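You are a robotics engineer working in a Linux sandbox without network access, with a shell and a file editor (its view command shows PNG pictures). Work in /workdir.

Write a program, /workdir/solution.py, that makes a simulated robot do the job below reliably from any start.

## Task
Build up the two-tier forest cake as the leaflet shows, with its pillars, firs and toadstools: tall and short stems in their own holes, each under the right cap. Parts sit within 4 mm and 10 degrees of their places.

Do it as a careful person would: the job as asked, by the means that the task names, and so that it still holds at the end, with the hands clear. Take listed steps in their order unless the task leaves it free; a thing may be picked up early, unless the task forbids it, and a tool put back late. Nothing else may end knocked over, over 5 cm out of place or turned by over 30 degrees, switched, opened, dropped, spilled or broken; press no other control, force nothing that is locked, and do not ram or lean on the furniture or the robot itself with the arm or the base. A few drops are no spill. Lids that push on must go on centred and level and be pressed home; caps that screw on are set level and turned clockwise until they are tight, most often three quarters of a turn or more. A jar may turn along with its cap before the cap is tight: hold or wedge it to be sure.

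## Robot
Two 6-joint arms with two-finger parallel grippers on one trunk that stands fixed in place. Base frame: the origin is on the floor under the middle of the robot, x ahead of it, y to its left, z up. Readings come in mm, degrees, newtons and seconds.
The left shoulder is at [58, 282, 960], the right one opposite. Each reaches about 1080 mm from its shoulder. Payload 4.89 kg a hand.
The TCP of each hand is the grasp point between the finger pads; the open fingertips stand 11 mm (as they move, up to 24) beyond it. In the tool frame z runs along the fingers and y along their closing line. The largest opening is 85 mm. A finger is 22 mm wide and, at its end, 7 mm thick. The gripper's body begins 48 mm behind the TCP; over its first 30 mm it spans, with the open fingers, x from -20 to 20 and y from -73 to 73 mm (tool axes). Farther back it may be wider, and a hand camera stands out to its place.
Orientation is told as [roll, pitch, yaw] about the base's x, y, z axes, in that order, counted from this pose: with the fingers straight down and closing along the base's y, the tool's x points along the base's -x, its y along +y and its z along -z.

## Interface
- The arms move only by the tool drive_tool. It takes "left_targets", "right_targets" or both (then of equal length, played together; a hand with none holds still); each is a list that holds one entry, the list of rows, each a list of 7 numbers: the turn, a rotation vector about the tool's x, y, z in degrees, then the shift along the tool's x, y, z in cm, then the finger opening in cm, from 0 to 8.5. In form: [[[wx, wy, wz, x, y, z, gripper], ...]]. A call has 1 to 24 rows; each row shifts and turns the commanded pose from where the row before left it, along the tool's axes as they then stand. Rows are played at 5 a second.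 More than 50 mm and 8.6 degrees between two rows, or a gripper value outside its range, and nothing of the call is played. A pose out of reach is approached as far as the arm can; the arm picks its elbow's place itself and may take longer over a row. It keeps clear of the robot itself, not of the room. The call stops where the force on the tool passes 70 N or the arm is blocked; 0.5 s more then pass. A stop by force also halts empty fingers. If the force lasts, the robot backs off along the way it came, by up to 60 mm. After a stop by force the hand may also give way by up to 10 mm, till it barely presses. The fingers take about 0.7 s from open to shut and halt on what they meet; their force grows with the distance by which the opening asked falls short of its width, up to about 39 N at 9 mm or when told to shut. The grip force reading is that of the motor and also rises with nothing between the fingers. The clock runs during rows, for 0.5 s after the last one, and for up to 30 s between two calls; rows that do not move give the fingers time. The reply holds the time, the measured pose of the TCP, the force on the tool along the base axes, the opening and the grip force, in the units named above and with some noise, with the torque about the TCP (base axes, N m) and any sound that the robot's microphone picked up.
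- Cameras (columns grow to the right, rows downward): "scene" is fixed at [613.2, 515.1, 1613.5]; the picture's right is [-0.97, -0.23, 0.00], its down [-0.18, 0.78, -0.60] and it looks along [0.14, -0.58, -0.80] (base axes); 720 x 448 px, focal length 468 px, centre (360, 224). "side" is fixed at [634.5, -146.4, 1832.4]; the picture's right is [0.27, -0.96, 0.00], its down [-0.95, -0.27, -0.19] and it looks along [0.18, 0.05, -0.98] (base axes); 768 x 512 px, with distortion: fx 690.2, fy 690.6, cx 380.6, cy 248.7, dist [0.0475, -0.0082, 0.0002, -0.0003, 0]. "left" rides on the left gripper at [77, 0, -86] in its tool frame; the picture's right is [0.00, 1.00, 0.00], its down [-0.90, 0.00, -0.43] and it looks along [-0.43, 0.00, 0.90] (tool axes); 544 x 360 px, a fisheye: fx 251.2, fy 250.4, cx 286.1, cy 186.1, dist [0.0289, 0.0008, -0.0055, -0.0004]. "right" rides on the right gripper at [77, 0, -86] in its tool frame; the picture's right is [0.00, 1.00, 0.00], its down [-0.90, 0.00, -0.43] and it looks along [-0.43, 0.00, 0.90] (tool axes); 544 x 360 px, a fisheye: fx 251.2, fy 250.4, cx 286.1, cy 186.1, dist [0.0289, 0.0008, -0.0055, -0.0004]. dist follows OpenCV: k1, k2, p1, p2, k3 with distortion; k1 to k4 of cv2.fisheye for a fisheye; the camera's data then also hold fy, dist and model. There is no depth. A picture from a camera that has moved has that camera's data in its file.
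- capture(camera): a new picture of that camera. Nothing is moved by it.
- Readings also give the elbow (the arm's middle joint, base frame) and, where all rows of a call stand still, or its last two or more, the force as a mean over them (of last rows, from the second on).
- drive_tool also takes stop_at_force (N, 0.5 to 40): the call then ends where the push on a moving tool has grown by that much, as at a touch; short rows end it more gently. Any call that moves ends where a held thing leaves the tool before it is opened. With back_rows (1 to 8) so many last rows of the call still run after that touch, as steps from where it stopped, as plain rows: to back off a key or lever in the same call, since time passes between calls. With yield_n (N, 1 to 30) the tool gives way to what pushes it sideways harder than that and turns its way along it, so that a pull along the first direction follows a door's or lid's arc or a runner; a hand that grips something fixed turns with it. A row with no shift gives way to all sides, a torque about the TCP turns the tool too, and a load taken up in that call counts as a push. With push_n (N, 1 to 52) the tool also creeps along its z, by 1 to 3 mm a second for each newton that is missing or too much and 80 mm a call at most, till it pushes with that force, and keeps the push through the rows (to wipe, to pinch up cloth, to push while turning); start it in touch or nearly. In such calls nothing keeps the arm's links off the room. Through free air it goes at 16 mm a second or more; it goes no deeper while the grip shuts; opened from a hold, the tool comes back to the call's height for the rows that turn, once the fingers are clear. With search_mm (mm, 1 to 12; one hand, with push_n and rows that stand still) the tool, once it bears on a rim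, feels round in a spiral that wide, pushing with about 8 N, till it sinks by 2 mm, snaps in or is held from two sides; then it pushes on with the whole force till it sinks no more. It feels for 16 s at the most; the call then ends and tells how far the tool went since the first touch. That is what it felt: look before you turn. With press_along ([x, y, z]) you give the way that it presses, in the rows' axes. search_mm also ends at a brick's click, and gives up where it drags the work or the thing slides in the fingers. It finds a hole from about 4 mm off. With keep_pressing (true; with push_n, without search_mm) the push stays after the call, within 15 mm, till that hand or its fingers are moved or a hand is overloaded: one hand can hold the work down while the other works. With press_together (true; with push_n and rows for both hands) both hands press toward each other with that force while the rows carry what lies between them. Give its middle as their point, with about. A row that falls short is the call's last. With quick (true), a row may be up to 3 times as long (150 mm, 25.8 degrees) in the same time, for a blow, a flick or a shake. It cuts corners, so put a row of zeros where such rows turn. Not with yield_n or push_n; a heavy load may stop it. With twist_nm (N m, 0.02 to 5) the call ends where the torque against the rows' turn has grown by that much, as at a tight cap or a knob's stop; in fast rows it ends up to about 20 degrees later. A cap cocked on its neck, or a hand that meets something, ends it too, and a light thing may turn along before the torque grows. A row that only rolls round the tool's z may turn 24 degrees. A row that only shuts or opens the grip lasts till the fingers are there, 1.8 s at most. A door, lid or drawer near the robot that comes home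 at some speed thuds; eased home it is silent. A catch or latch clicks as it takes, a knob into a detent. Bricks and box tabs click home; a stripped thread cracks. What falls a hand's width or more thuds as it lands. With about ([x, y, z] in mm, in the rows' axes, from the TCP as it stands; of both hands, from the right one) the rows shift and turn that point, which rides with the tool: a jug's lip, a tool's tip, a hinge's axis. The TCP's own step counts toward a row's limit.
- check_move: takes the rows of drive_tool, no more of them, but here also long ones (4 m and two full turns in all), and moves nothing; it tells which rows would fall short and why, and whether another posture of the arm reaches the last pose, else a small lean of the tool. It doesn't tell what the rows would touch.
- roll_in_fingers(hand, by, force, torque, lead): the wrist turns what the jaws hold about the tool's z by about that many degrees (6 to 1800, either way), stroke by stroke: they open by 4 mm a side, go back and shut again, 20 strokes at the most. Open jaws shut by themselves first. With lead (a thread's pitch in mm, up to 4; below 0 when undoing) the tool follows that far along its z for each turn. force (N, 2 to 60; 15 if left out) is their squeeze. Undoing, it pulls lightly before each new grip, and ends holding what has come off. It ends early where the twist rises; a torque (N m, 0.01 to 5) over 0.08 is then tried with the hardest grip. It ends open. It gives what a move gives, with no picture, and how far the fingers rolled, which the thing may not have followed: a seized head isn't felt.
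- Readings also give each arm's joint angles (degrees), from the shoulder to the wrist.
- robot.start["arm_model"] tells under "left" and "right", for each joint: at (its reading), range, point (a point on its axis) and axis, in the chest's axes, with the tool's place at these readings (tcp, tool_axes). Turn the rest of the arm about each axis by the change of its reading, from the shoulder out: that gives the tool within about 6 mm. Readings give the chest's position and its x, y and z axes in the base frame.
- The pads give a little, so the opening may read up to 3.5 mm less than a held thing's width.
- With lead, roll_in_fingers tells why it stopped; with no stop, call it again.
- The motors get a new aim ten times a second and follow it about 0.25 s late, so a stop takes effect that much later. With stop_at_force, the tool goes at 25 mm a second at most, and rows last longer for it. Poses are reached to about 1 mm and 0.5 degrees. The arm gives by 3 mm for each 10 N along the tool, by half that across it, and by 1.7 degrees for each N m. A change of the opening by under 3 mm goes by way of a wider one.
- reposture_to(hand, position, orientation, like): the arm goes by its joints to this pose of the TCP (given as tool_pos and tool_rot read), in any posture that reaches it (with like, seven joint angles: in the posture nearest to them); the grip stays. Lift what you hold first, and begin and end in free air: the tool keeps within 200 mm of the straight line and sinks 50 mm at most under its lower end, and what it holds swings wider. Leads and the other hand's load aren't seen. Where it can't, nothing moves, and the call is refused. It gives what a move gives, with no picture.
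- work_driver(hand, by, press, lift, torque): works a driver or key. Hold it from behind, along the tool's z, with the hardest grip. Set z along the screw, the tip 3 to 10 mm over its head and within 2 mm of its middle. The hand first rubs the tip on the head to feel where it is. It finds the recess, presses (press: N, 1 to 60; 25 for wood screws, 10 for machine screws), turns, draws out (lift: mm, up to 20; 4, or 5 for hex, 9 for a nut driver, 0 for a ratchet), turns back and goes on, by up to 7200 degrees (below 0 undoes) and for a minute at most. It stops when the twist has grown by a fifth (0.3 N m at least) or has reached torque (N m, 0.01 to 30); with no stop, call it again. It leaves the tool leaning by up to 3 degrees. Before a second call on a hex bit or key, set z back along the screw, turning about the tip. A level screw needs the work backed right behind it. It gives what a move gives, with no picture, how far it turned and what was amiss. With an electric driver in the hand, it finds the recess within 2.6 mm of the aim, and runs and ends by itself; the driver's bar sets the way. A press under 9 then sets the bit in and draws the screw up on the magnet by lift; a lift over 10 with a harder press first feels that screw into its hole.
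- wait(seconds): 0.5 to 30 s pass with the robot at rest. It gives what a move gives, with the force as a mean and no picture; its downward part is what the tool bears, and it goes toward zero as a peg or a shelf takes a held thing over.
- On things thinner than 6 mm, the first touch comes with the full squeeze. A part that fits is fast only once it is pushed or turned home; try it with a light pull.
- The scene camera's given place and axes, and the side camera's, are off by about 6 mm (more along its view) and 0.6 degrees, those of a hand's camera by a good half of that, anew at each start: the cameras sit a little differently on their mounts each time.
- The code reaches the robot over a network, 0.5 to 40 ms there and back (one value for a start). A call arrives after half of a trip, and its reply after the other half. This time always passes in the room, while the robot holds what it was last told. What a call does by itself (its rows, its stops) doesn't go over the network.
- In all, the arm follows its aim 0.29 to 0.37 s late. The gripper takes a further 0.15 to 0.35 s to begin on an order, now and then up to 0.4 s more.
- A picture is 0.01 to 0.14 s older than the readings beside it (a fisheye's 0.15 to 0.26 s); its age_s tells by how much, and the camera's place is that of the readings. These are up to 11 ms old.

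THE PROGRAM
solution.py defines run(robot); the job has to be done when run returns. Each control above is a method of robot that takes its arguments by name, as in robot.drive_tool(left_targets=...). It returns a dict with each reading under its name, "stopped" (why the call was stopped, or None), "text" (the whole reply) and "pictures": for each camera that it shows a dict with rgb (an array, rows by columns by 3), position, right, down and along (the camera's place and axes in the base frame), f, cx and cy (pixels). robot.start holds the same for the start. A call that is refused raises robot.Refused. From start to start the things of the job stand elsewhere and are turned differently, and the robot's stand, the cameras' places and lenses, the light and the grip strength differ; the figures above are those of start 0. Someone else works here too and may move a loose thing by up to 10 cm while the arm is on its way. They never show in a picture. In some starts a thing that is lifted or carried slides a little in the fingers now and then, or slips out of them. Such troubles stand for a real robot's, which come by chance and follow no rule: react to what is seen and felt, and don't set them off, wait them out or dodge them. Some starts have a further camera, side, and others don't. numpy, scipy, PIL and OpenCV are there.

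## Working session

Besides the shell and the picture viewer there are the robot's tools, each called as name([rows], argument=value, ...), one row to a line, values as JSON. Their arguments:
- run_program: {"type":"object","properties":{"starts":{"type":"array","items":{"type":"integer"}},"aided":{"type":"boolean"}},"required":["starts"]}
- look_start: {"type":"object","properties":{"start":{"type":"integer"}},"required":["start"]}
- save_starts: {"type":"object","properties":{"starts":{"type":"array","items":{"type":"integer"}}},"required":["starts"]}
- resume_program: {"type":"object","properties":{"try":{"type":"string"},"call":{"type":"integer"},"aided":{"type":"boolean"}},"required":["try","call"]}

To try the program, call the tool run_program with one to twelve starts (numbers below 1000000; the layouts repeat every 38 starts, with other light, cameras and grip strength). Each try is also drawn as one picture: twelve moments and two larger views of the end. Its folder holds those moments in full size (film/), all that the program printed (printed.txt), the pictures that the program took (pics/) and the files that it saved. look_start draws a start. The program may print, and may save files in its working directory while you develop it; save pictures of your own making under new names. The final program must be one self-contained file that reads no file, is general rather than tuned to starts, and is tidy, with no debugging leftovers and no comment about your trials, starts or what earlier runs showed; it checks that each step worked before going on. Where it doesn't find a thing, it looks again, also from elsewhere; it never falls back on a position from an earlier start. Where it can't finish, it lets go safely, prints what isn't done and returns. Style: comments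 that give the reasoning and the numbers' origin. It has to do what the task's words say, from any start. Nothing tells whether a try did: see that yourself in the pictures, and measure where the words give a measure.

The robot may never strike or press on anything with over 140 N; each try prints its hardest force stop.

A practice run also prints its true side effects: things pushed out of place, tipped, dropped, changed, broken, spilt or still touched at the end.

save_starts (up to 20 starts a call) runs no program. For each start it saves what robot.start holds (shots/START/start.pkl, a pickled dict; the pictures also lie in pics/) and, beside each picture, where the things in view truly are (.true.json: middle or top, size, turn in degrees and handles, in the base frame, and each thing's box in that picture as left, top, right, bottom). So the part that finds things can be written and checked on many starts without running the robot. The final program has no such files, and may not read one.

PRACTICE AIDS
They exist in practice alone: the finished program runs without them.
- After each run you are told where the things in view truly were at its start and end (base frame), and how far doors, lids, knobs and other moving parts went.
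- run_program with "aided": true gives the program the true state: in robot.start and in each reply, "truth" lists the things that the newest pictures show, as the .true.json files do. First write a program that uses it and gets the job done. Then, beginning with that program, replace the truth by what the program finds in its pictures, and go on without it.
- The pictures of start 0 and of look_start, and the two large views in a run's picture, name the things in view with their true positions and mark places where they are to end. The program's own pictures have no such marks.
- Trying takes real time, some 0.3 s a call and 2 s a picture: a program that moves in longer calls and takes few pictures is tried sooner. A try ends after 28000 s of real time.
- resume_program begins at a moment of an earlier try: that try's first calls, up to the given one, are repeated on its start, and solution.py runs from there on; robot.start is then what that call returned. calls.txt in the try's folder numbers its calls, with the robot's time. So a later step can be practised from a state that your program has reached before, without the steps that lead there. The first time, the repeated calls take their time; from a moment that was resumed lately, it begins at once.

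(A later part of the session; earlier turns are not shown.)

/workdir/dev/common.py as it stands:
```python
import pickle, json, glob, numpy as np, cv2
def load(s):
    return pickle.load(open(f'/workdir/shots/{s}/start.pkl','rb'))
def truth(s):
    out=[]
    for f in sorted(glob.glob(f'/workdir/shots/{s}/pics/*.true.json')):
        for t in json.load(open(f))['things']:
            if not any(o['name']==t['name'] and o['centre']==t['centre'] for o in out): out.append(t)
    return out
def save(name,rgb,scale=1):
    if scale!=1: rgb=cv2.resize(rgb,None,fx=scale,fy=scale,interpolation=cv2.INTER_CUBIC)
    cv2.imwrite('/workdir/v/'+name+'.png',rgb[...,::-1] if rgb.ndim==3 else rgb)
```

View /workdir/v/a.png

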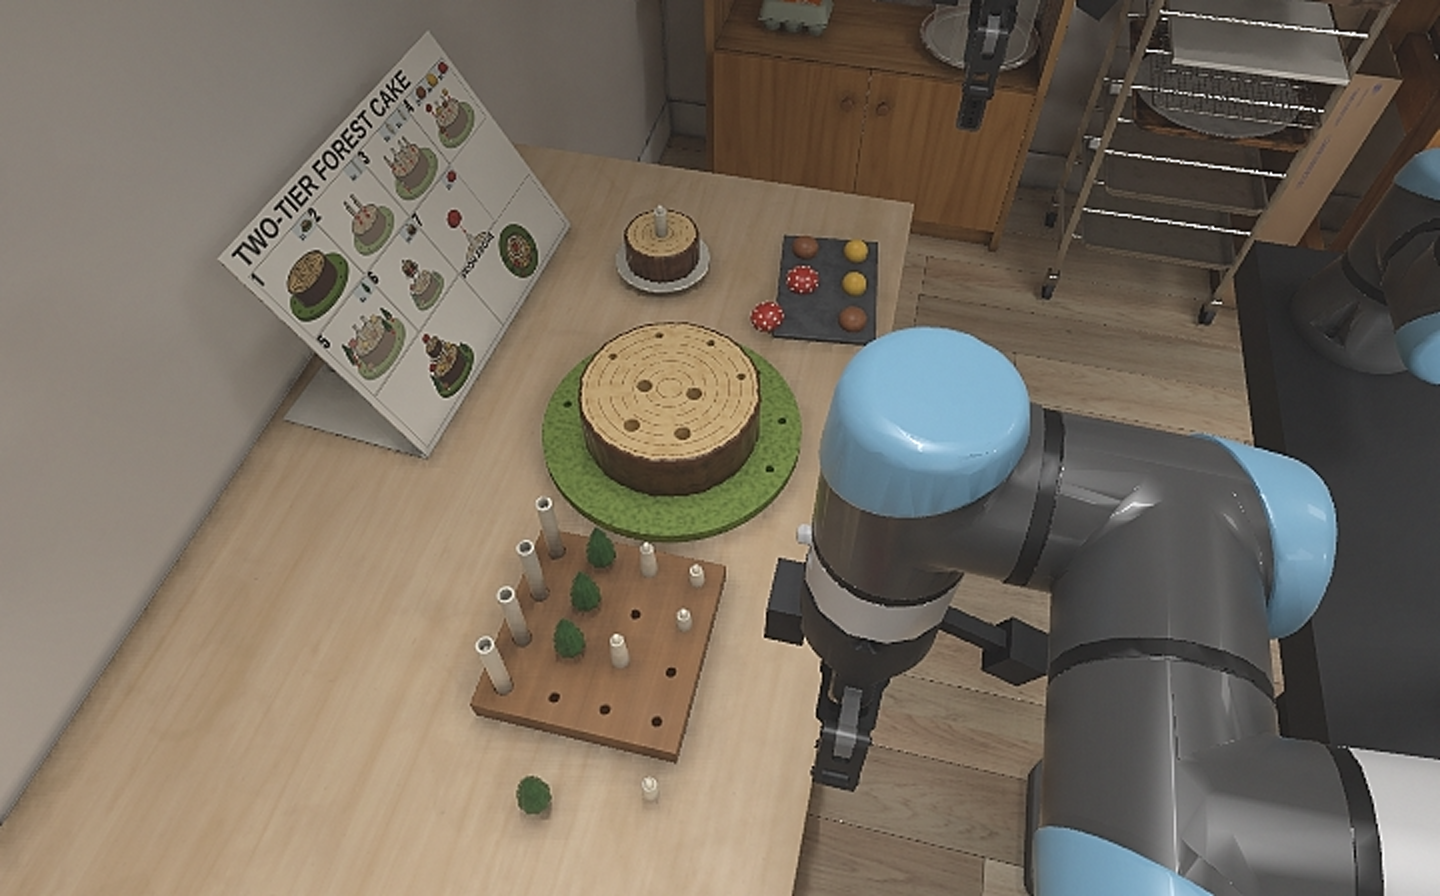

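View /workdir/v/b.png

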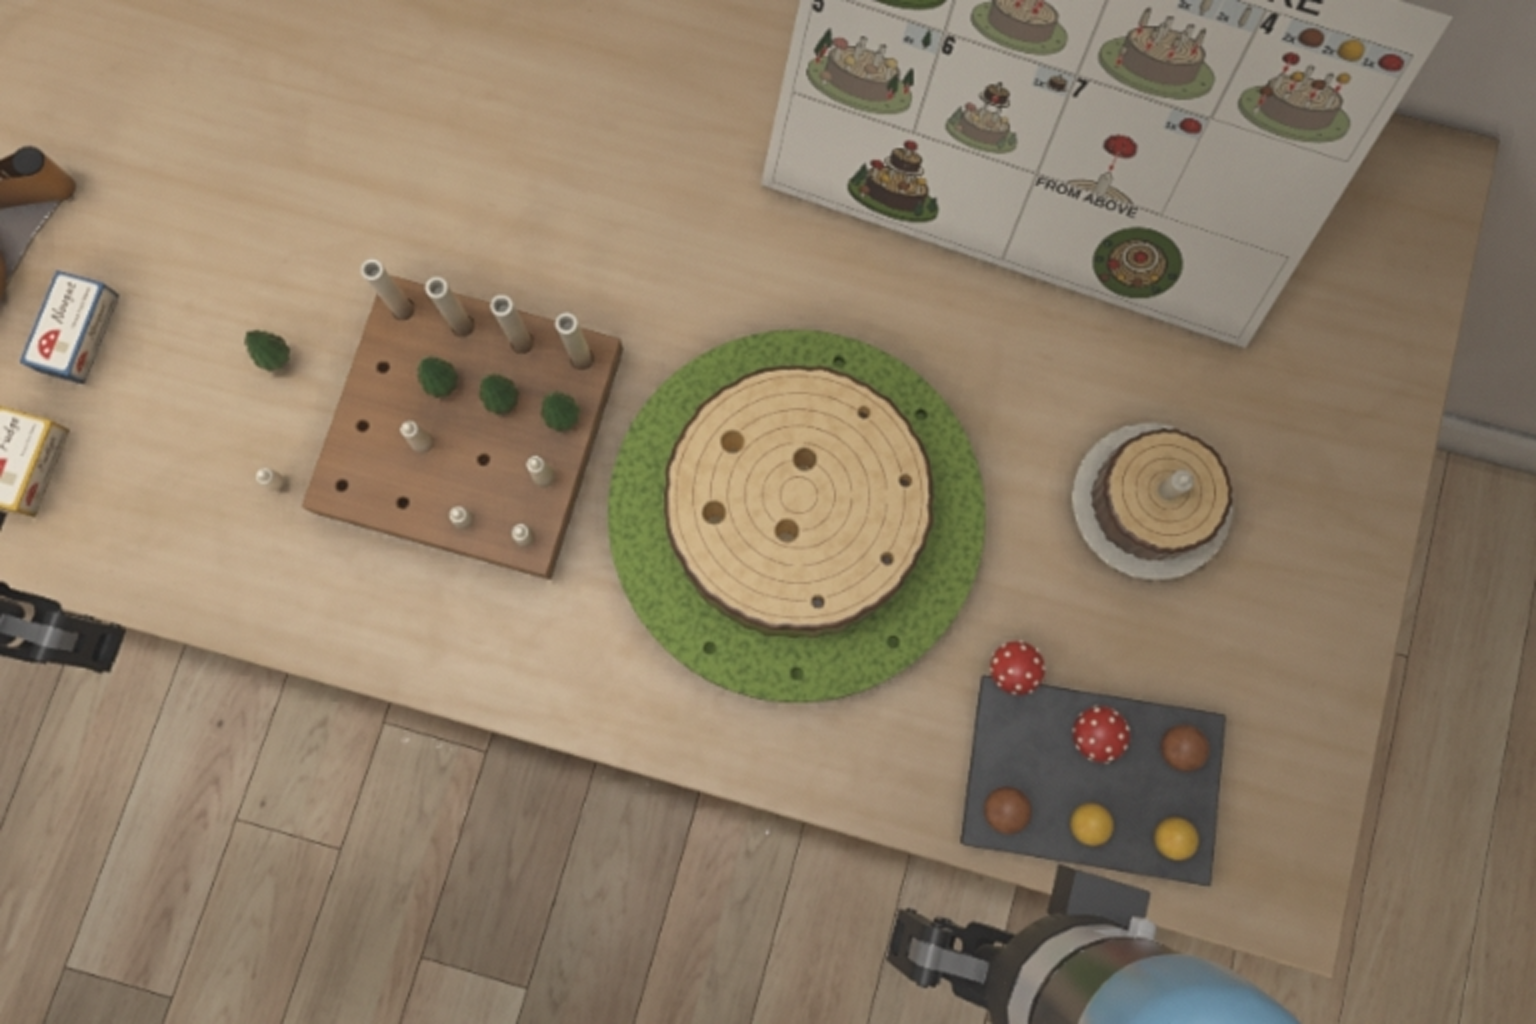

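```bash
cd /workdir/dev; python3 -c "
from common import *
for k in range(0,38,6):
    ims=[]
    for s in range(k,k+6):
        im=load(min(s,37))['pictures']['side']['rgb'].copy()
        cv2.putText(im,str(s),(5,25),0,1,(255,0,255),2); ims.append(im)
    save('m%d'%k,np.vstack([np.hstack(ims[i:i+2]) for i in (0,2,4)]))
import collections
for s in range(38):
    T=truth(s)
    c=[t for t in T if t['name']=='forest cake'][0]
    sm=[t for t in T if t['name']=='small cake tier']
    print(s,c['centre'],c['size'],c['yaw'],[ (t['centre'],t['size']) for t in sm],dict(collections.Counter(t['name'].split()[0]+t['name'].split()[-1] for t in T)),[(t['name'],t['tilt']) for t in T if t['tilt']>3])
"
```

```text
0 [828.0, -118.0, 780.0] [300.0, 300.0, 81.0] 2.0 [([913.0, -388.0, 791.0], [126.0, 126.0, 102.0])] {'forestcake': 1, 'cakepillar': 4, 'smalltier': 1, 'tallstem': 2, 'redcap': 1, 'shortstem': 3, 'yellowcap': 2, 'browncap': 2} [('red toadstool cap', 16)]
1 [813.0, 15.0, 780.0] [300.0, 300.0, 81.0] -90.0 [([971.0, -255.0, 791.0], [126.0, 126.0, 102.0])] {'forestcake': 1, 'cakepillar': 4, 'smalltier': 1, 'tallstem': 2, 'redcap': 1, 'shortstem': 3, 'yellowcap': 2, 'browncap': 2} []
2 [807.0, -75.0, 780.0] [300.0, 300.0, 81.0] -94.0 [([877.0, -361.0, 791.0], [126.0, 126.0, 102.0])] {'forestcake': 1, 'cakepillar': 4, 'smalltier': 1, 'tallstem': 2, 'redcap': 1, 'shortstem': 3, 'yellowcap': 2, 'browncap': 2} []
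3 [866.0, -148.0, 780.0] [300.0, 300.0, 81.0] -93.0 [([1015.0, -402.0, 791.0], [126.0, 126.0, 102.0])] {'forestcake': 1, 'cakepillar': 4, 'smalltier': 1, 'tallstem': 2, 'redcap': 1, 'shortstem': 3, 'yellowcap': 2, 'browncap': 2} [('tall toadstool stem', 94)]
4 [832.0, -66.0, 780.0] [300.0, 300.0, 81.0] -92.0 [([961.0, -334.0, 791.0], [126.0, 126.0, 102.0])] {'forestcake': 1, 'cakepillar': 4, 'smalltier': 1, 'tallstem': 2, 'redcap': 1, 'shortstem': 3, 'yellowcap': 2, 'browncap': 2} [('short toadstool stem', 93), ('brown toadstool cap', 16)]
5 [813.0, -85.0, 780.0] [300.0, 300.0, 81.0] -90.0 [([883.0, -359.0, 791.0], [126.0, 126.0, 102.0])] {'forestcake': 1, 'cakepillar': 4, 'smalltier': 1, 'tallstem': 2, 'redcap': 1, 'shortstem': 3, 'yellowcap': 2, 'browncap': 2} []
6 [796.0, -198.0, 780.0] [300.0, 300.0, 81.0] -87.0 [([958.0, -470.0, 791.0], [126.0, 126.0, 102.0])] {'forestcake': 1, 'cakepillar': 4, 'smalltier': 1, 'tallstem': 2, 'redcap': 1, 'shortstem': 3, 'yellowcap': 2, 'browncap': 2} [('short toadstool stem', 93)]
7 [831.0, -45.0, 780.0] [300.0, 300.0, 81.0] -94.0 [([1083.0, -249.0, 791.0], [126.0, 126.0, 102.0])] {'forestcake': 1, 'cakepillar': 4, 'smalltier': 1, 'tallstem': 2, 'redcap': 1, 'shortstem': 3, 'yellowcap': 2, 'browncap': 2} []
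8 [836.0, -135.0, 780.0] [300.0, 300.0, 81.0] -82.0 [([940.0, -431.0, 791.0], [126.0, 126.0, 102.0])] {'forestcake': 1, 'cakepillar': 4, 'smalltier': 1, 'tallstem': 2, 'redcap': 1, 'shortstem': 3, 'yellowcap': 2, 'browncap': 2} []
9 [779.0, -176.0, 780.0] [300.0, 300.0, 81.0] -88.0 [([884.0, -436.0, 791.0], [126.0, 126.0, 102.0])] {'forestcake': 1, 'cakepillar': 4, 'smalltier': 1, 'tallstem': 2, 'redcap': 1, 'shortstem': 3, 'yellowcap': 2, 'browncap': 2} []
10 [813.0, 15.0, 780.0] [300.0, 300.0, 81.0] -90.0 [([974.0, -254.0, 791.0], [126.0, 126.0, 102.0])] {'forestcake': 1, 'cakepillar': 4, 'smalltier': 1, 'tallstem': 2, 'redcap': 1, 'shortstem': 3, 'yellowcap': 2, 'browncap': 2} [('short toadstool stem', 93), ('short toadstool stem', 93)]
11 [867.0, 16.0, 780.0] [300.0, 300.0, 81.0] -87.0 [([995.0, -250.0, 791.0], [126.0, 126.0, 102.0])] {'forestcake': 1, 'cakepillar': 4, 'smalltier': 1, 'tallstem': 2, 'redcap': 1, 'shortstem': 3, 'yellowcap': 2, 'browncap': 2} []
12 [816.0, -200.0, 780.0] [300.0, 300.0, 81.0] -89.0 [([919.0, -480.0, 791.0], [126.0, 126.0, 102.0])] {'forestcake': 1, 'cakepillar': 4, 'smalltier': 1, 'tallstem': 2, 'redcap': 1, 'shortstem': 3, 'yellowcap': 2, 'browncap': 2} []
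13 [811.0, -106.0, 780.0] [300.0, 300.0, 81.0] -89.0 [([912.0, -349.0, 791.0], [126.0, 126.0, 102.0])] {'forestcake': 1, 'cakepillar': 4, 'smalltier': 1, 'tallstem': 2, 'redcap': 1, 'shortstem': 3, 'yellowcap': 2, 'browncap': 2} []
14 [813.0, -85.0, 780.0] [300.0, 300.0, 81.0] -90.0 [([896.0, -353.0, 791.0], [126.0, 126.0, 102.0])] {'forestcake': 1, 'cakepillar': 4, 'smalltier': 1, 'tallstem': 2, 'redcap': 1, 'shortstem': 3, 'yellowcap': 2, 'browncap': 2} []
15 [814.0, 20.0, 780.0] [300.0, 300.0, 81.0] 8.0 [([870.0, -247.0, 791.0], [126.0, 126.0, 102.0])] {'forestcake': 1, 'cakepillar': 4, 'smalltier': 1, 'tallstem': 2, 'redcap': 1, 'shortstem': 3, 'yellowcap': 2, 'browncap': 2} [('short toadstool stem', 93), ('brown toadstool cap', 22)]
16 [807.0, -87.0, 780.0] [300.0, 300.0, 81.0] -85.0 [([853.0, -367.0, 791.0], [126.0, 126.0, 102.0])] {'forestcake': 1, 'cakepillar': 4, 'smalltier': 1, 'tallstem': 2, 'redcap': 1, 'shortstem': 3, 'yellowcap': 2, 'browncap': 2} []
17 [837.0, 2.0, 780.0] [300.0, 300.0, 81.0] -87.0 [([941.0, -283.0, 791.0], [126.0, 126.0, 102.0])] {'forestcake': 1, 'cakepillar': 4, 'smalltier': 1, 'tallstem': 2, 'redcap': 1, 'shortstem': 3, 'yellowcap': 2, 'browncap': 2} [('short toadstool stem', 93)]
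18 [785.0, -74.0, 780.0] [300.0, 300.0, 81.0] -86.0 [([914.0, -338.0, 791.0], [126.0, 126.0, 102.0])] {'forestcake': 1, 'cakepillar': 4, 'smalltier': 1, 'tallstem': 2, 'redcap': 1, 'shortstem': 3, 'yellowcap': 2, 'browncap': 2} []
19 [826.0, -122.0, 780.0] [300.0, 300.0, 81.0] 4.0 [([926.0, -434.0, 791.0], [126.0, 126.0, 102.0])] {'forestcake': 1, 'cakepillar': 4, 'smalltier': 1, 'tallstem': 2, 'redcap': 1, 'shortstem': 3, 'yellowcap': 2, 'browncap': 2} [('short toadstool stem', 93)]
20 [795.0, -36.0, 780.0] [300.0, 300.0, 81.0] -89.0 [([1001.0, -313.0, 791.0], [126.0, 126.0, 102.0])] {'forestcake': 1, 'cakepillar': 4, 'smalltier': 1, 'tallstem': 2, 'redcap': 1, 'shortstem': 3, 'yellowcap': 2, 'browncap': 2} []
21 [810.0, -92.0, 780.0] [300.0, 300.0, 81.0] -91.0 [([902.0, -356.0, 791.0], [126.0, 126.0, 102.0])] {'forestcake': 1, 'cakepillar': 4, 'smalltier': 1, 'tallstem': 2, 'redcap': 1, 'shortstem': 3, 'yellowcap': 2, 'browncap': 2} []
22 [813.0, -135.0, 780.0] [300.0, 300.0, 81.0] -90.0 [([909.0, -433.0, 791.0], [126.0, 126.0, 102.0])] {'forestcake': 1, 'cakepillar': 4, 'smalltier': 1, 'tallstem': 2, 'redcap': 1, 'shortstem': 3, 'yellowcap': 2, 'browncap': 2} []
23 [824.0, -94.0, 780.0] [300.0, 300.0, 81.0] 4.0 [([957.0, -372.0, 791.0], [126.0, 126.0, 102.0])] {'forestcake': 1, 'cakepillar': 4, 'smalltier': 1, 'tallstem': 2, 'redcap': 1, 'shortstem': 3, 'yellowcap': 2, 'browncap': 2} []
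24 [805.0, -144.0, 780.0] [300.0, 300.0, 81.0] -94.0 [([874.0, -400.0, 791.0], [126.0, 126.0, 102.0])] {'forestcake': 1, 'cakepillar': 4, 'smalltier': 1, 'tallstem': 2, 'redcap': 1, 'shortstem': 3, 'yellowcap': 2, 'browncap': 2} []
25 [815.0, 12.0, 780.0] [300.0, 300.0, 81.0] -89.0 [([923.0, -231.0, 791.0], [126.0, 126.0, 102.0])] {'forestcake': 1, 'cakepillar': 4, 'smalltier': 1, 'tallstem': 2, 'redcap': 1, 'shortstem': 3, 'yellowcap': 2, 'browncap': 2} [('short toadstool stem', 93)]
26 [813.0, -185.0, 780.0] [300.0, 300.0, 81.0] -90.0 [([875.0, -492.0, 791.0], [126.0, 126.0, 102.0])] {'forestcake': 1, 'cakepillar': 4, 'smalltier': 1, 'tallstem': 2, 'redcap': 1, 'shortstem': 3, 'yellowcap': 2, 'browncap': 2} [('short toadstool stem', 93), ('short toadstool stem', 93)]
27 [854.0, -38.0, 780.0] [300.0, 300.0, 81.0] -92.0 [([930.0, -294.0, 791.0], [126.0, 126.0, 102.0])] {'forestcake': 1, 'cakepillar': 4, 'smalltier': 1, 'tallstem': 2, 'redcap': 1, 'shortstem': 3, 'yellowcap': 2, 'browncap': 2} []
28 [895.0, -54.0, 780.0] [300.0, 300.0, 81.0] -88.0 [([949.0, -317.0, 791.0], [126.0, 126.0, 102.0])] {'forestcake': 1, 'cakepillar': 4, 'smalltier': 1, 'tallstem': 2, 'redcap': 1, 'shortstem': 3, 'yellowcap': 2, 'browncap': 2} [('yellow toadstool cap', 22)]
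29 [810.0, -96.0, 780.0] [300.0, 300.0, 81.0] -90.0 [([933.0, -338.0, 791.0], [126.0, 126.0, 102.0])] {'forestcake': 1, 'cakepillar': 4, 'smalltier': 1, 'tallstem': 2, 'redcap': 1, 'shortstem': 3, 'yellowcap': 2, 'browncap': 2} [('short toadstool stem', 93)]
30 [873.0, -128.0, 780.0] [300.0, 300.0, 81.0] -93.0 [([949.0, -393.0, 791.0], [126.0, 126.0, 102.0])] {'forestcake': 1, 'cakepillar': 4, 'smalltier': 1, 'tallstem': 2, 'redcap': 1, 'shortstem': 3, 'yellowcap': 2, 'browncap': 2} []
31 [813.0, -85.0, 780.0] [300.0, 300.0, 81.0] -90.0 [([952.0, -361.0, 791.0], [126.0, 126.0, 102.0])] {'forestcake': 1, 'cakepillar': 4, 'smalltier': 1, 'tallstem': 2, 'redcap': 1, 'shortstem': 3, 'yellowcap': 2, 'browncap': 2} []
32 [824.0, -71.0, 780.0] [300.0, 300.0, 81.0] -92.0 [([979.0, -346.0, 791.0], [126.0, 126.0, 102.0])] {'forestcake': 1, 'cakepillar': 4, 'smalltier': 1, 'tallstem': 2, 'redcap': 1, 'shortstem': 3, 'yellowcap': 2, 'browncap': 2} [('short toadstool stem', 93), ('brown toadstool cap', 19)]
33 [813.0, -77.0, 780.0] [300.0, 300.0, 81.0] -88.0 [([894.0, -386.0, 791.0], [126.0, 126.0, 102.0])] {'forestcake': 1, 'cakepillar': 4, 'smalltier': 1, 'tallstem': 2, 'redcap': 1, 'shortstem': 3, 'yellowcap': 2, 'browncap': 2} [('brown toadstool cap', 28)]
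34 [826.0, -93.0, 780.0] [300.0, 300.0, 81.0] -98.0 [([904.0, -366.0, 791.0], [126.0, 126.0, 102.0])] {'forestcake': 1, 'cakepillar': 4, 'smalltier': 1, 'tallstem': 2, 'redcap': 1, 'shortstem': 3, 'yellowcap': 2, 'browncap': 2} [('short toadstool stem', 93), ('tall toadstool stem', 94), ('yellow toadstool cap', 30)]
35 [844.0, -109.0, 780.0] [300.0, 300.0, 81.0] -90.0 [([878.0, -345.0, 791.0], [126.0, 126.0, 102.0])] {'forestcake': 1, 'cakepillar': 4, 'smalltier': 1, 'tallstem': 2, 'redcap': 1, 'shortstem': 3, 'yellowcap': 2, 'browncap': 2} [('tall toadstool stem', 94), ('yellow toadstool cap', 17)]
36 [852.0, -16.0, 780.0] [300.0, 300.0, 81.0] -91.0 [([947.0, -317.0, 791.0], [126.0, 126.0, 102.0])] {'forestcake': 1, 'cakepillar': 4, 'smalltier': 1, 'tallstem': 2, 'redcap': 1, 'shortstem': 3, 'yellowcap': 2, 'browncap': 2} []
37 [852.0, -35.0, 780.0] [300.0, 300.0, 81.0] -171.0 [([895.0, -326.0, 791.0], [126.0, 126.0, 102.0])] {'forestcake': 1, 'cakepillar': 4, 'smalltier': 1, 'tallstem': 2, 'redcap': 1, 'shortstem': 3, 'yellowcap': 2, 'browncap': 2} []
```

View /workdir/v/m0.png

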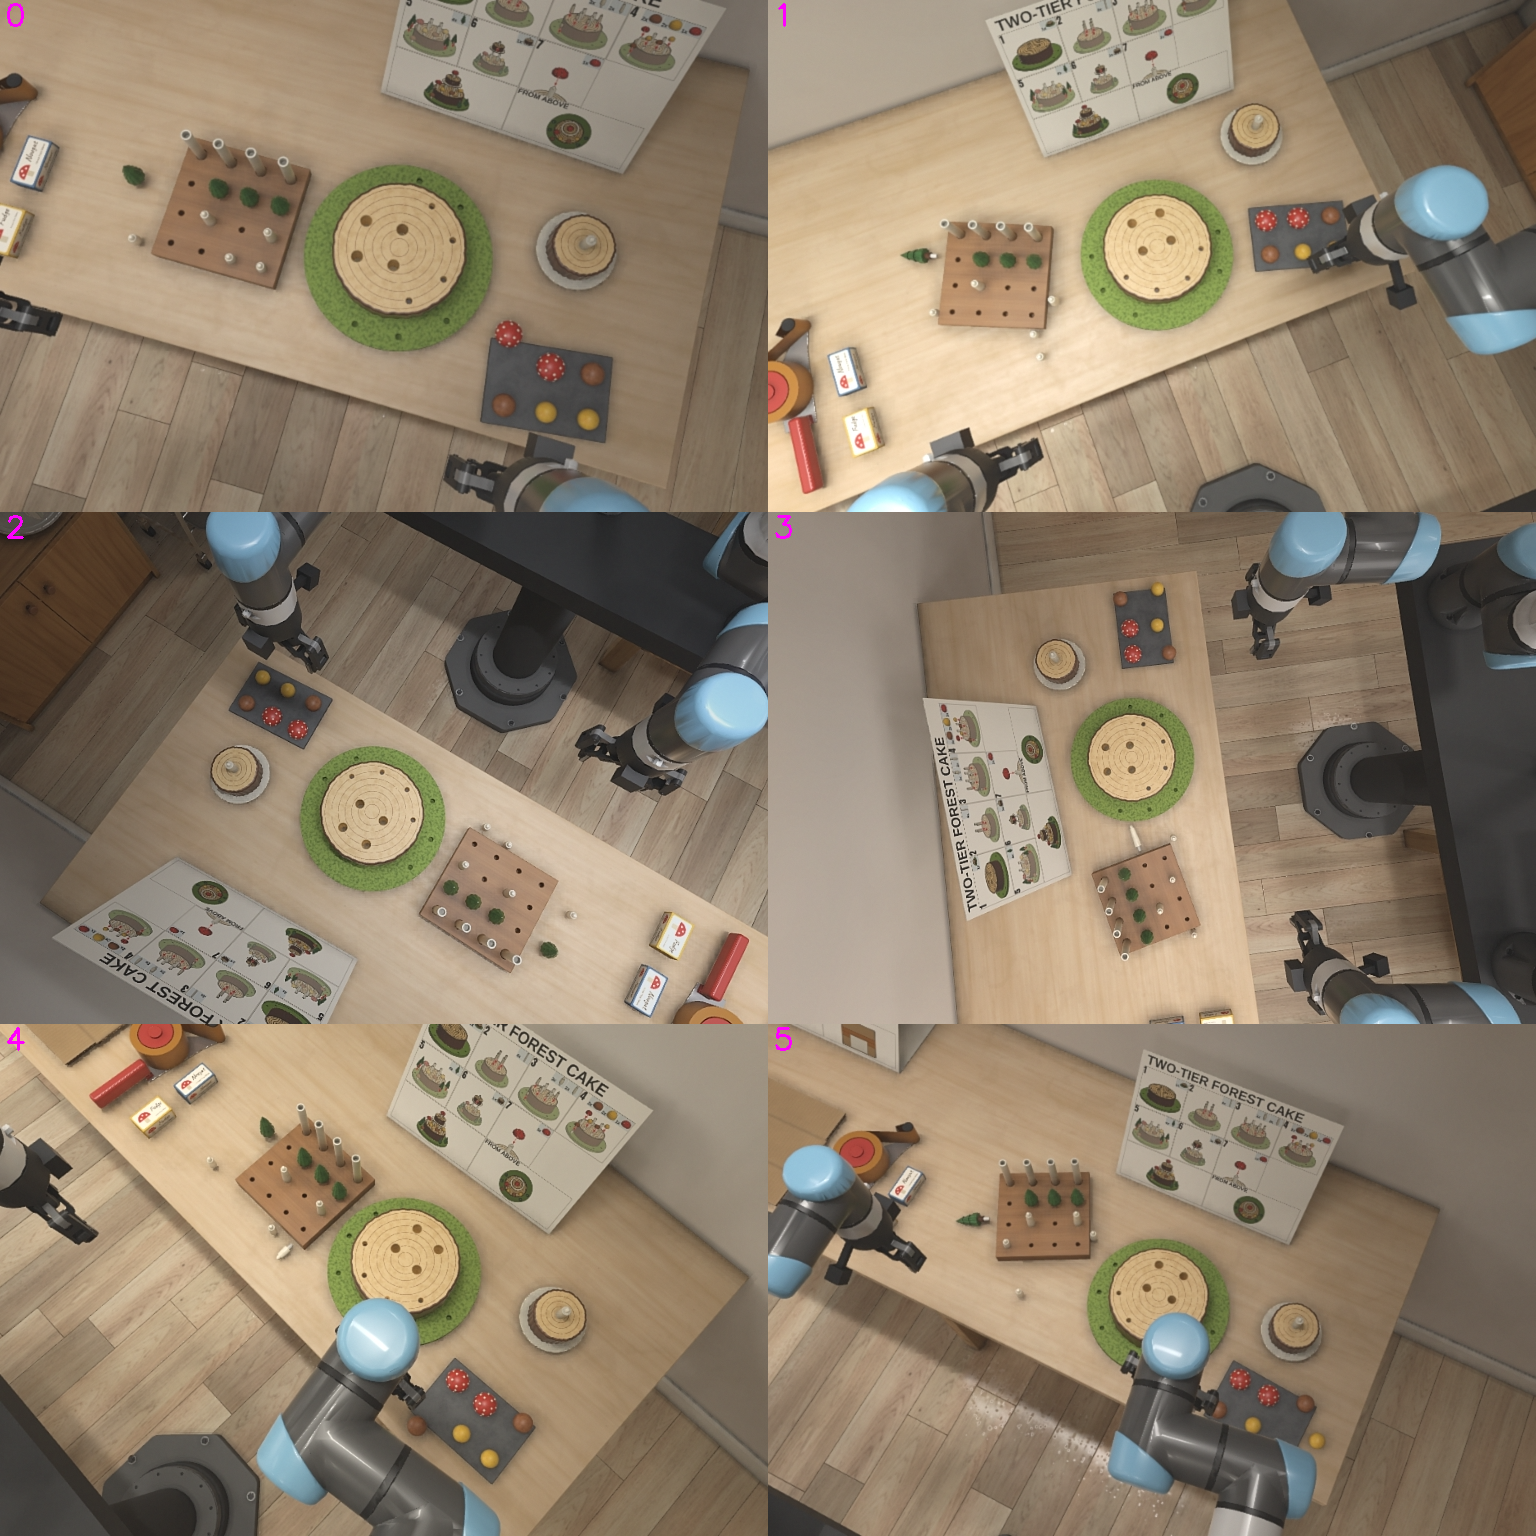

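```bash
cd /workdir/dev; cat >> common.py <<'E'
def project(p,P):
    P=np.asarray(P,float)-p['position']
    x=P@p['right'];y=P@p['down'];z=P@p['along']
    if p.get('model')=='fisheye':
        r=np.hypot(x,y)+1e-9;th=np.arctan2(r,z);k=p['dist']
        d=th*(1+k[0]*th**2+k[1]*th**4+k[2]*th**6+k[3]*th**8)/r
        u,v=x*d,y*d
    else:
        u,v=x/z,y/z
        if p.get('model')=='radial':
            k=p['dist'];r2=u*u+v*v;g=1+k[0]*r2+k[1]*r2*r2+k[4]*r2**3
            u,v=u*g+2*k[2]*u*v+k[3]*(r2+2*u*u),v*g+k[2]*(r2+2*v*v)+2*k[3]*u*v
    return np.stack([p['cx']+p['f']*u,p['cy']+p.get('fy',p['f'])*v],-1)
def ortho(p,x0,x1,y0,y1,z,res=1):
    xs=np.arange(x1,x0,-res);ys=np.arange(y1,y0,-res)
    X,Y=np.meshgrid(xs,ys,indexing='ij')
    uv=project(p,np.stack([X,Y,X*0+z],-1)).astype(np.float32)
    return cv2.remap(p['rgb'],uv[...,0],uv[...,1],cv2.INTER_CUBIC)
E
python3 -c "
from common import *
for k in range(6,38,16):
    ims=[]
    for s in range(k,k+16):
        st=load(min(s,37)); c=[t for t in truth(min(s,37)) if t['name']=='forest cake'][0]['centre']
        im=ortho(st['pictures']['side'],c[0]-230,c[0]+270,c[1]-500,c[1]+560,745,1.8)
        cv2.putText(im,str(s),(5,25),0,1,(255,0,255),2); ims.append(im)
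    ims+=[ims[0]*0]*2
    save('m%d'%k,np.vstack([np.hstack(ims[i:i+3]) for i in range(0,18,3)]))
"
```

```text
(no output)
```

View /workdir/v/m6.png

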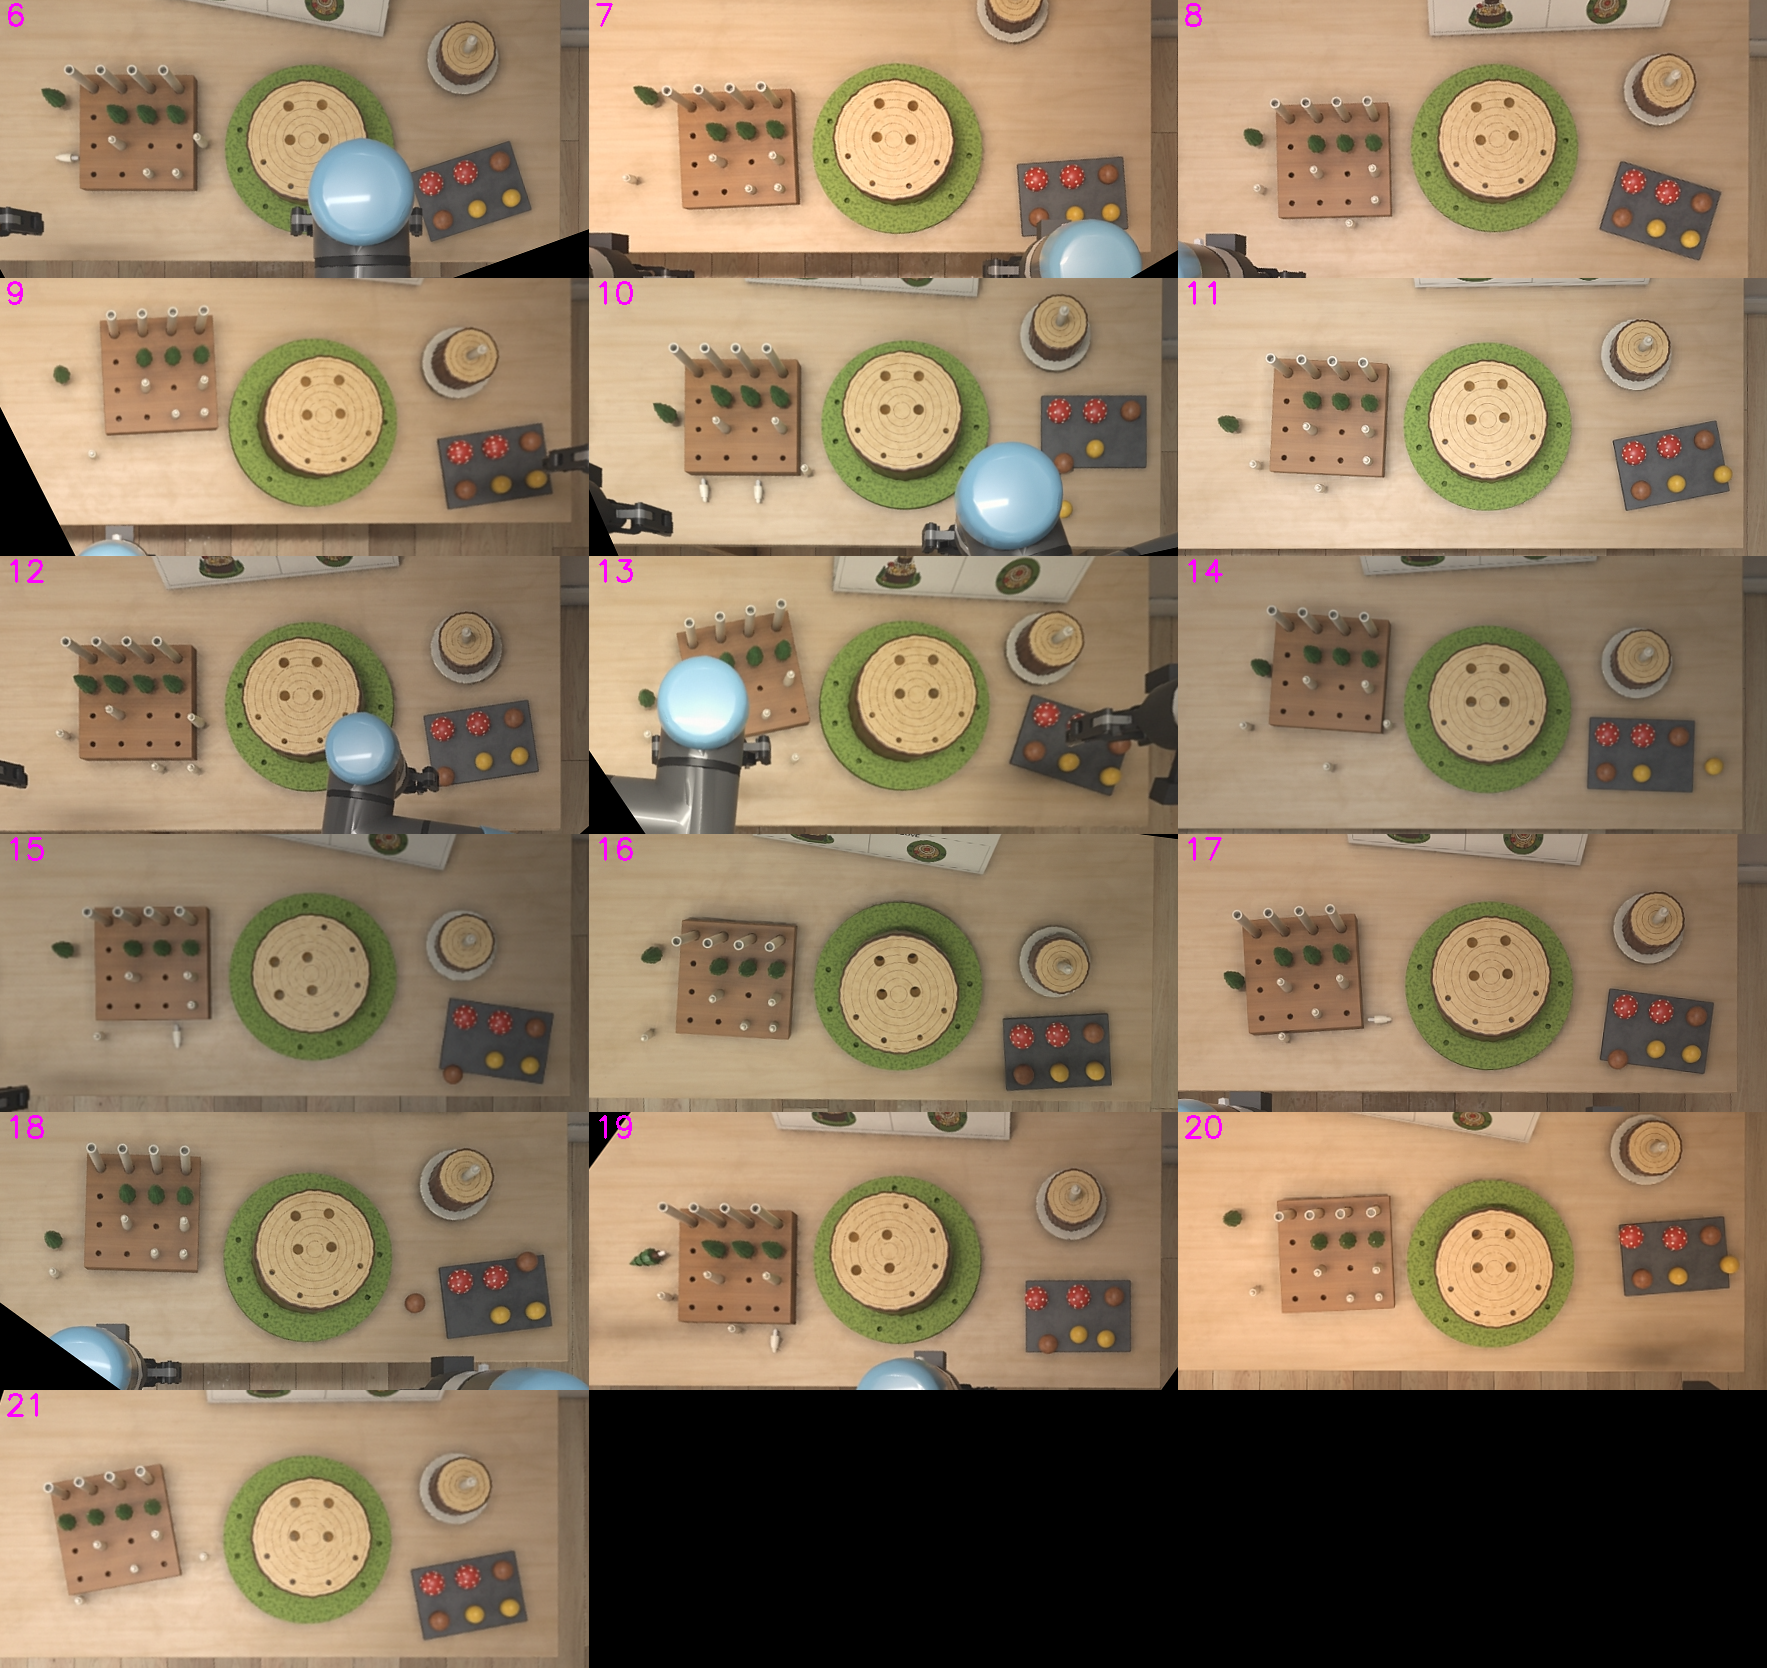

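View /workdir/v/m22.png

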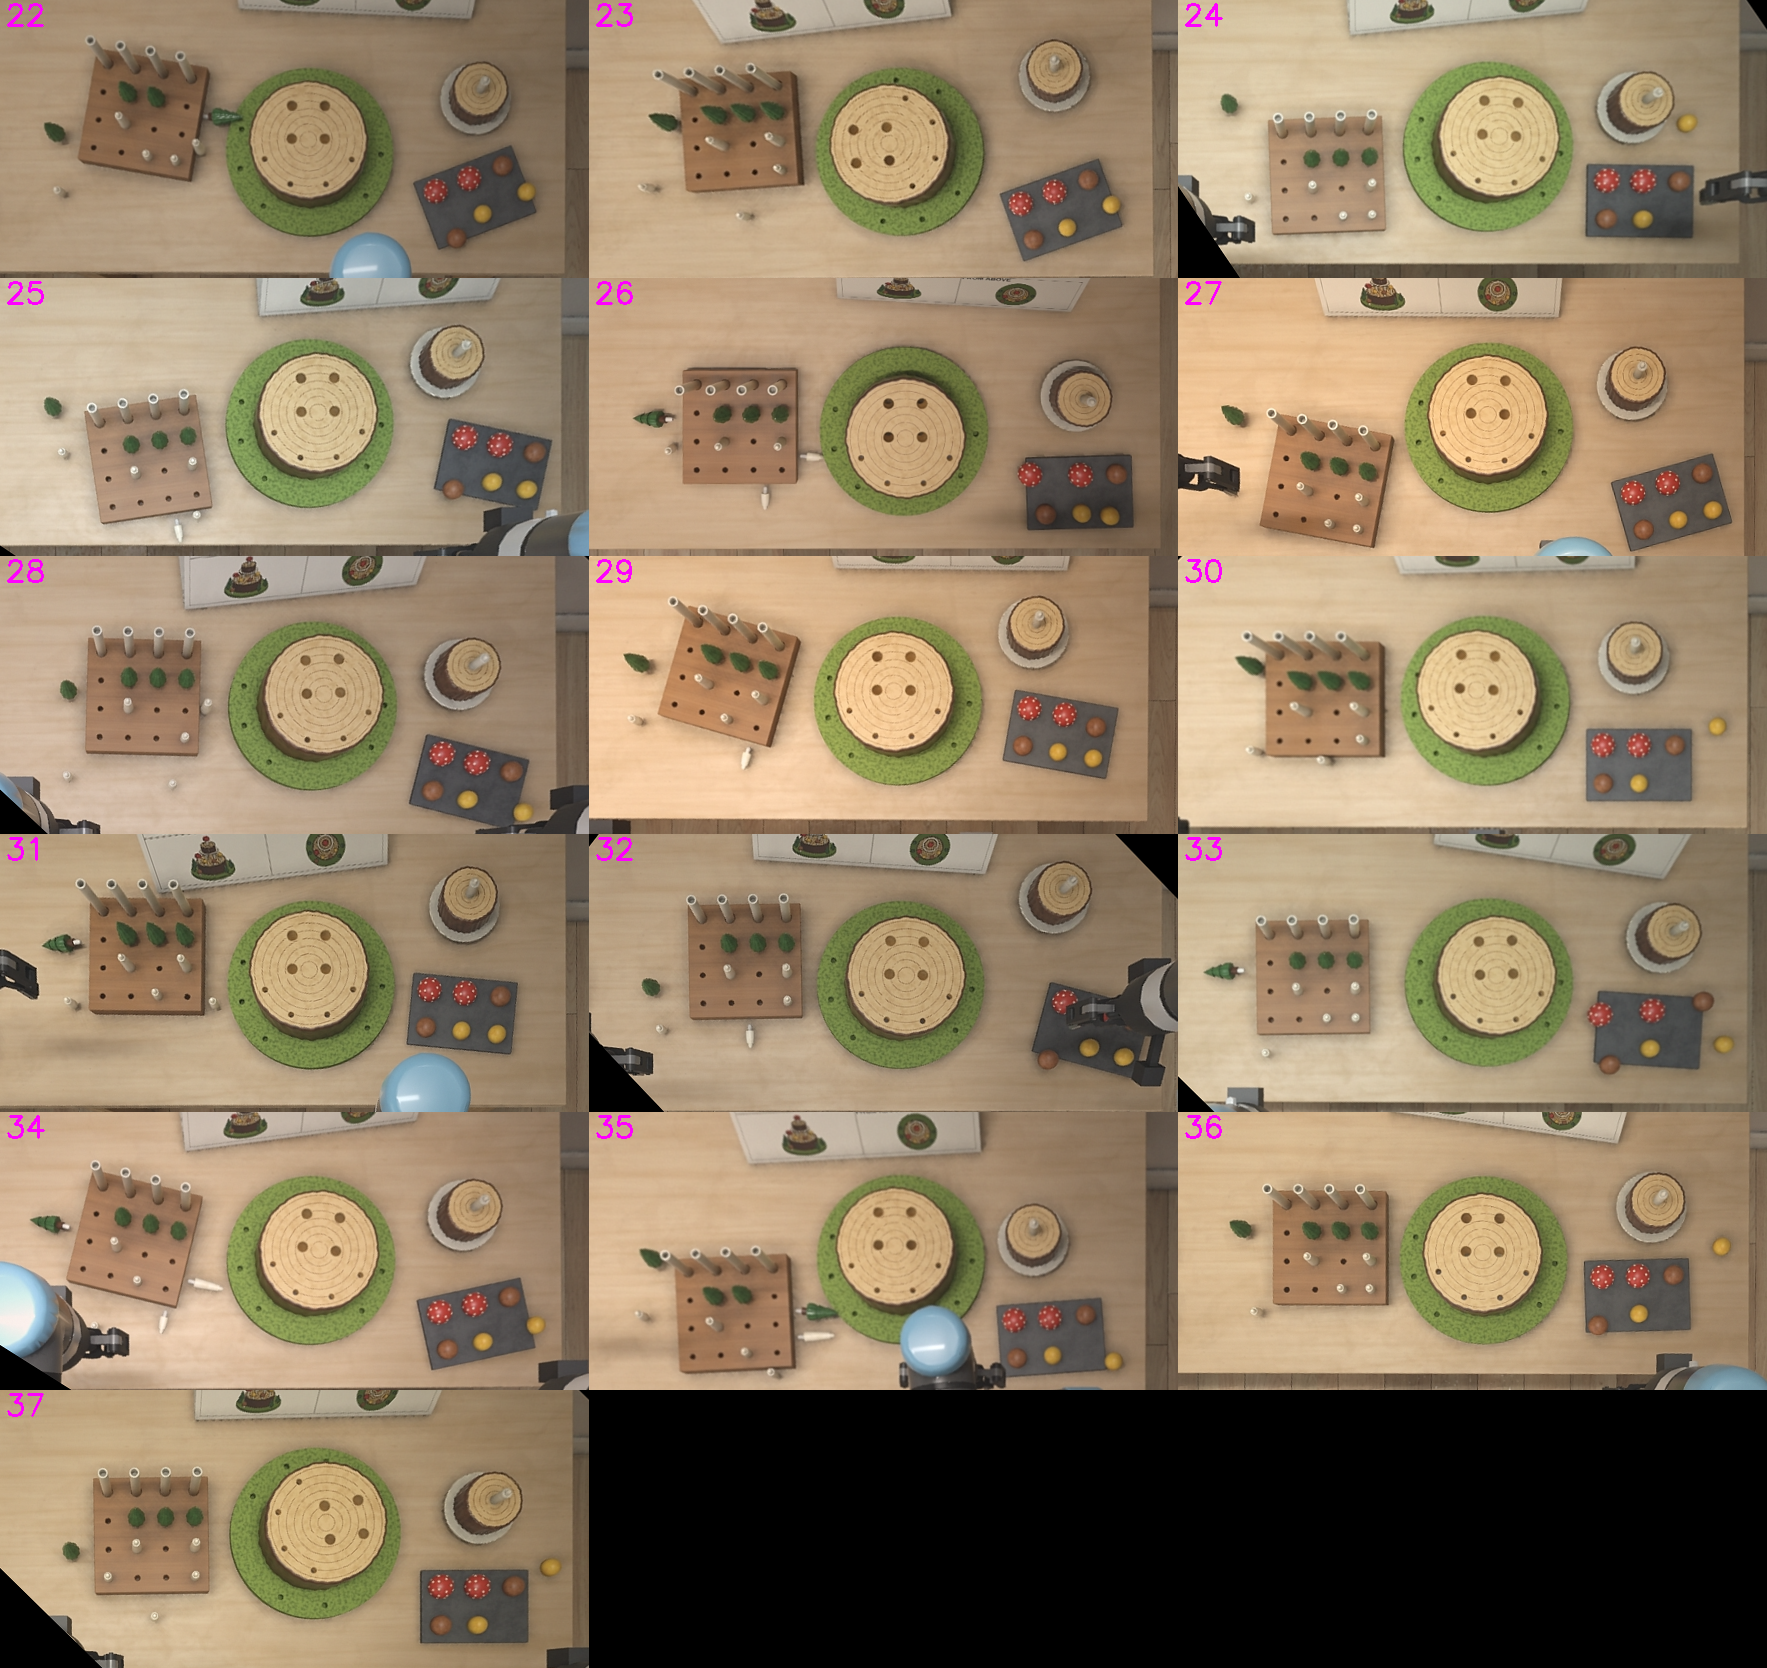

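```bash
cd /workdir/dev; cat >> common.py <<'E'
def rays(p,uv):
    uv=np.asarray(uv,float)
    u=(uv[...,0]-p['cx'])/p['f'];v=(uv[...,1]-p['cy'])/p.get('fy',p['f'])
    if p.get('model')=='fisheye':
        d=np.hypot(u,v)+1e-12;k=p['dist'];th=d.copy()
        for _ in range(12): th=d/(1+k[0]*th**2+k[1]*th**4+k[2]*th**6+k[3]*th**8)
        x,y,z=u/d*np.sin(th),v/d*np.sin(th),np.cos(th)
    else:
        x,y=u,v
        if p.get('model')=='radial':
            k=p['dist']
            for _ in range(12):
                r2=x*x+y*y;g=1+k[0]*r2+k[1]*r2*r2
                x,y=(u-2*k[2]*x*y-k[3]*(r2+2*x*x))/g,(v-k[2]*(r2+2*y*y)-2*k[3]*x*y)/g
        z=np.ones_like(x)
    D=x[...,None]*p['right']+y[...,None]*p['down']+z[...,None]*p['along']
    return D/np.linalg.norm(D,axis=-1,keepdims=True)
def onplane(p,uv,z):
    D=rays(p,uv);return p['position']+D*((z-p['position'][2])/D[...,2])[...,None]
def tri(obs):
    A=np.zeros((3,3));b=np.zeros(3)
    for p,uv in obs:
        d=rays(p,uv);M=np.eye(3)-np.outer(d,d);A+=M;b+=M@p['position']
    return np.linalg.solve(A,b)
E
python3 -c "
from common import *
P=load(0)['pictures']
print(onplane(P['side'],[[383,93],[623,173]],740))
print(tri([(P['side'],[725,9]),(P['scene'],[215,16])]))
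print(tri([(P['side'],[623,173]),(P['scene'],[285,113])]))
print(tri([(P['side'],[383,93]),(P['scene'],[214,228])]))
"
cat > lib0.py <<'E'
import numpy as np, cv2, pickle, time
from scipy.spatial.transform import Rotation as Rot
R0=np.diag([-1.,1.,-1.])
def rpy(r,p,y): return Rot.from_euler('xyz',[r,p,y],degrees=True).as_matrix()@R0
class Arm:
    def __init__(s,robot,side):
        s.robot=robot;s.side=side;s.take(robot.start);s.sync();s.grip=min(85,s.opening)
    def take(s,r):
        s.r=r
        s.mp=np.array(r[s.side+'_tool_pos'],float);s.mR=rpy(*r[s.side+'_tool_rot']);s.opening=r[s.side+'_opening'];s.force=np.array(r[s.side+'_force'])
    def sync(s): s.p=s.mp.copy();s.R=s.mR.copy()
    def rows(s,p,R,grip,step=45,turn=8):
        rv=Rot.from_matrix(s.R.T@R).as_rotvec(degrees=True)
        n=max(1,int(np.ceil(max(np.linalg.norm(p-s.p)/step,np.linalg.norm(rv)/turn))))
        out=[];Rk=s.R.copy();d=(p-s.p)/n
        for i in range(n):
            out.append([*(rv/n),*(Rk.T@d/10),grip/10]);Rk=Rk@Rot.from_rotvec(rv/n,degrees=True).as_matrix()
        s.p=p.copy();s.R=R.copy();s.grip=grip
        return [[float(v) for v in r] for r in out]
    def go(s,p=None,R=None,grip=None,step=45,hold=0,**kw):
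        p=s.p if p is None else np.array(p,float);R=s.R if R is None else R;grip=s.grip if grip is None else grip
        rows=s.rows(p,R,grip,step)+[[0,0,0,0,0,0,grip/10]]*hold
        for i in range(0,len(rows),24):
            t=time.time()
            r=s.robot.drive_tool(**{s.side+'_targets':[rows[i:i+24]]},**kw);s.take(r)
            print(s.side,'t',r['clock'],'at',s.mp,'err',np.round(s.mp-p,1),np.round(Rot.from_matrix(s.mR@R.T).as_rotvec(degrees=True),2),'F',s.force,'open',s.opening,r[s.side+'_grip_force'],r['stopped'],list(r['pictures']))
            if r['stopped']: print(r['text']);s.sync();break
        return r
    def snap(s,name,cam=None):
        cam=cam or s.side
        r=s.robot.capture(camera=cam);p=r['pictures'][cam]
        p=dict(p,tool_p=s.mp,tool_R=s.mR)
        pickle.dump(p,open(name+'.pkl','wb'));return p
E
cat lib0.py > ../solution.py; cat >> ../solution.py <<'E'
def aim(cam,look):
    # tool pose so that the camera at cam looks at look, no roll
    a=np.array(look,float)-cam;a/=np.linalg.norm(a)
    yaw=np.degrees(np.arctan2(a[1],a[0]));el=np.degrees(np.arccos(-a[2]))
    R=rpy(0,-(el-25.6),yaw)
    return np.array(cam,float)-R@np.array([77,0,-86.]),R
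def run(robot):
    L=Arm(robot,'left');A=Arm(robot,'right')
    print(dir(robot))
    r=A.go([650,-250,1100])
    print(r['text'],r.keys())
    print(robot.capture(camera='right')['text'])
    k=0
    for cam,look in [([850,-160,1080],[1150,-160,920]),([930,-60,1070],[1180,-60,960]),([930,-260,1070],[1180,-260,960]),([900,-260,960],[1110,-260,850]),([900,-60,960],[1110,-60,850])]:
        p,R=aim(cam,look);print(p)
        A.go(p,R,hold=2);A.snap('leaf%d'%k);k+=1
E
```

```text
[[1092.73963143  -21.32792661  740.        ]
 [1064.41880249 -437.19622929  740.        ]]
[1196.22558175 -440.35125859 1016.88742392]
[1053.90489898 -432.92541354  756.60963728]
[1085.1435267   -23.14369559  751.16171497]
```

```bash
cd /workdir; python3 - <<'E'
s=open('solution.py').read()
a=s.index("    for cam,look in [");b=s.index("\n",a)
s=s[:a]+"    for cam,look in [([900,-230,1040],[1150,-230,940]),([980,-130,1050],[1170,-130,990]),([980,-330,1050],[1170,-330,990]),([950,-330,960],[1120,-330,860]),([950,-130,960],[1120,-130,860])]:"+s[b:]
open('solution.py','w').write(s)
E
```

```text
(no output)
```

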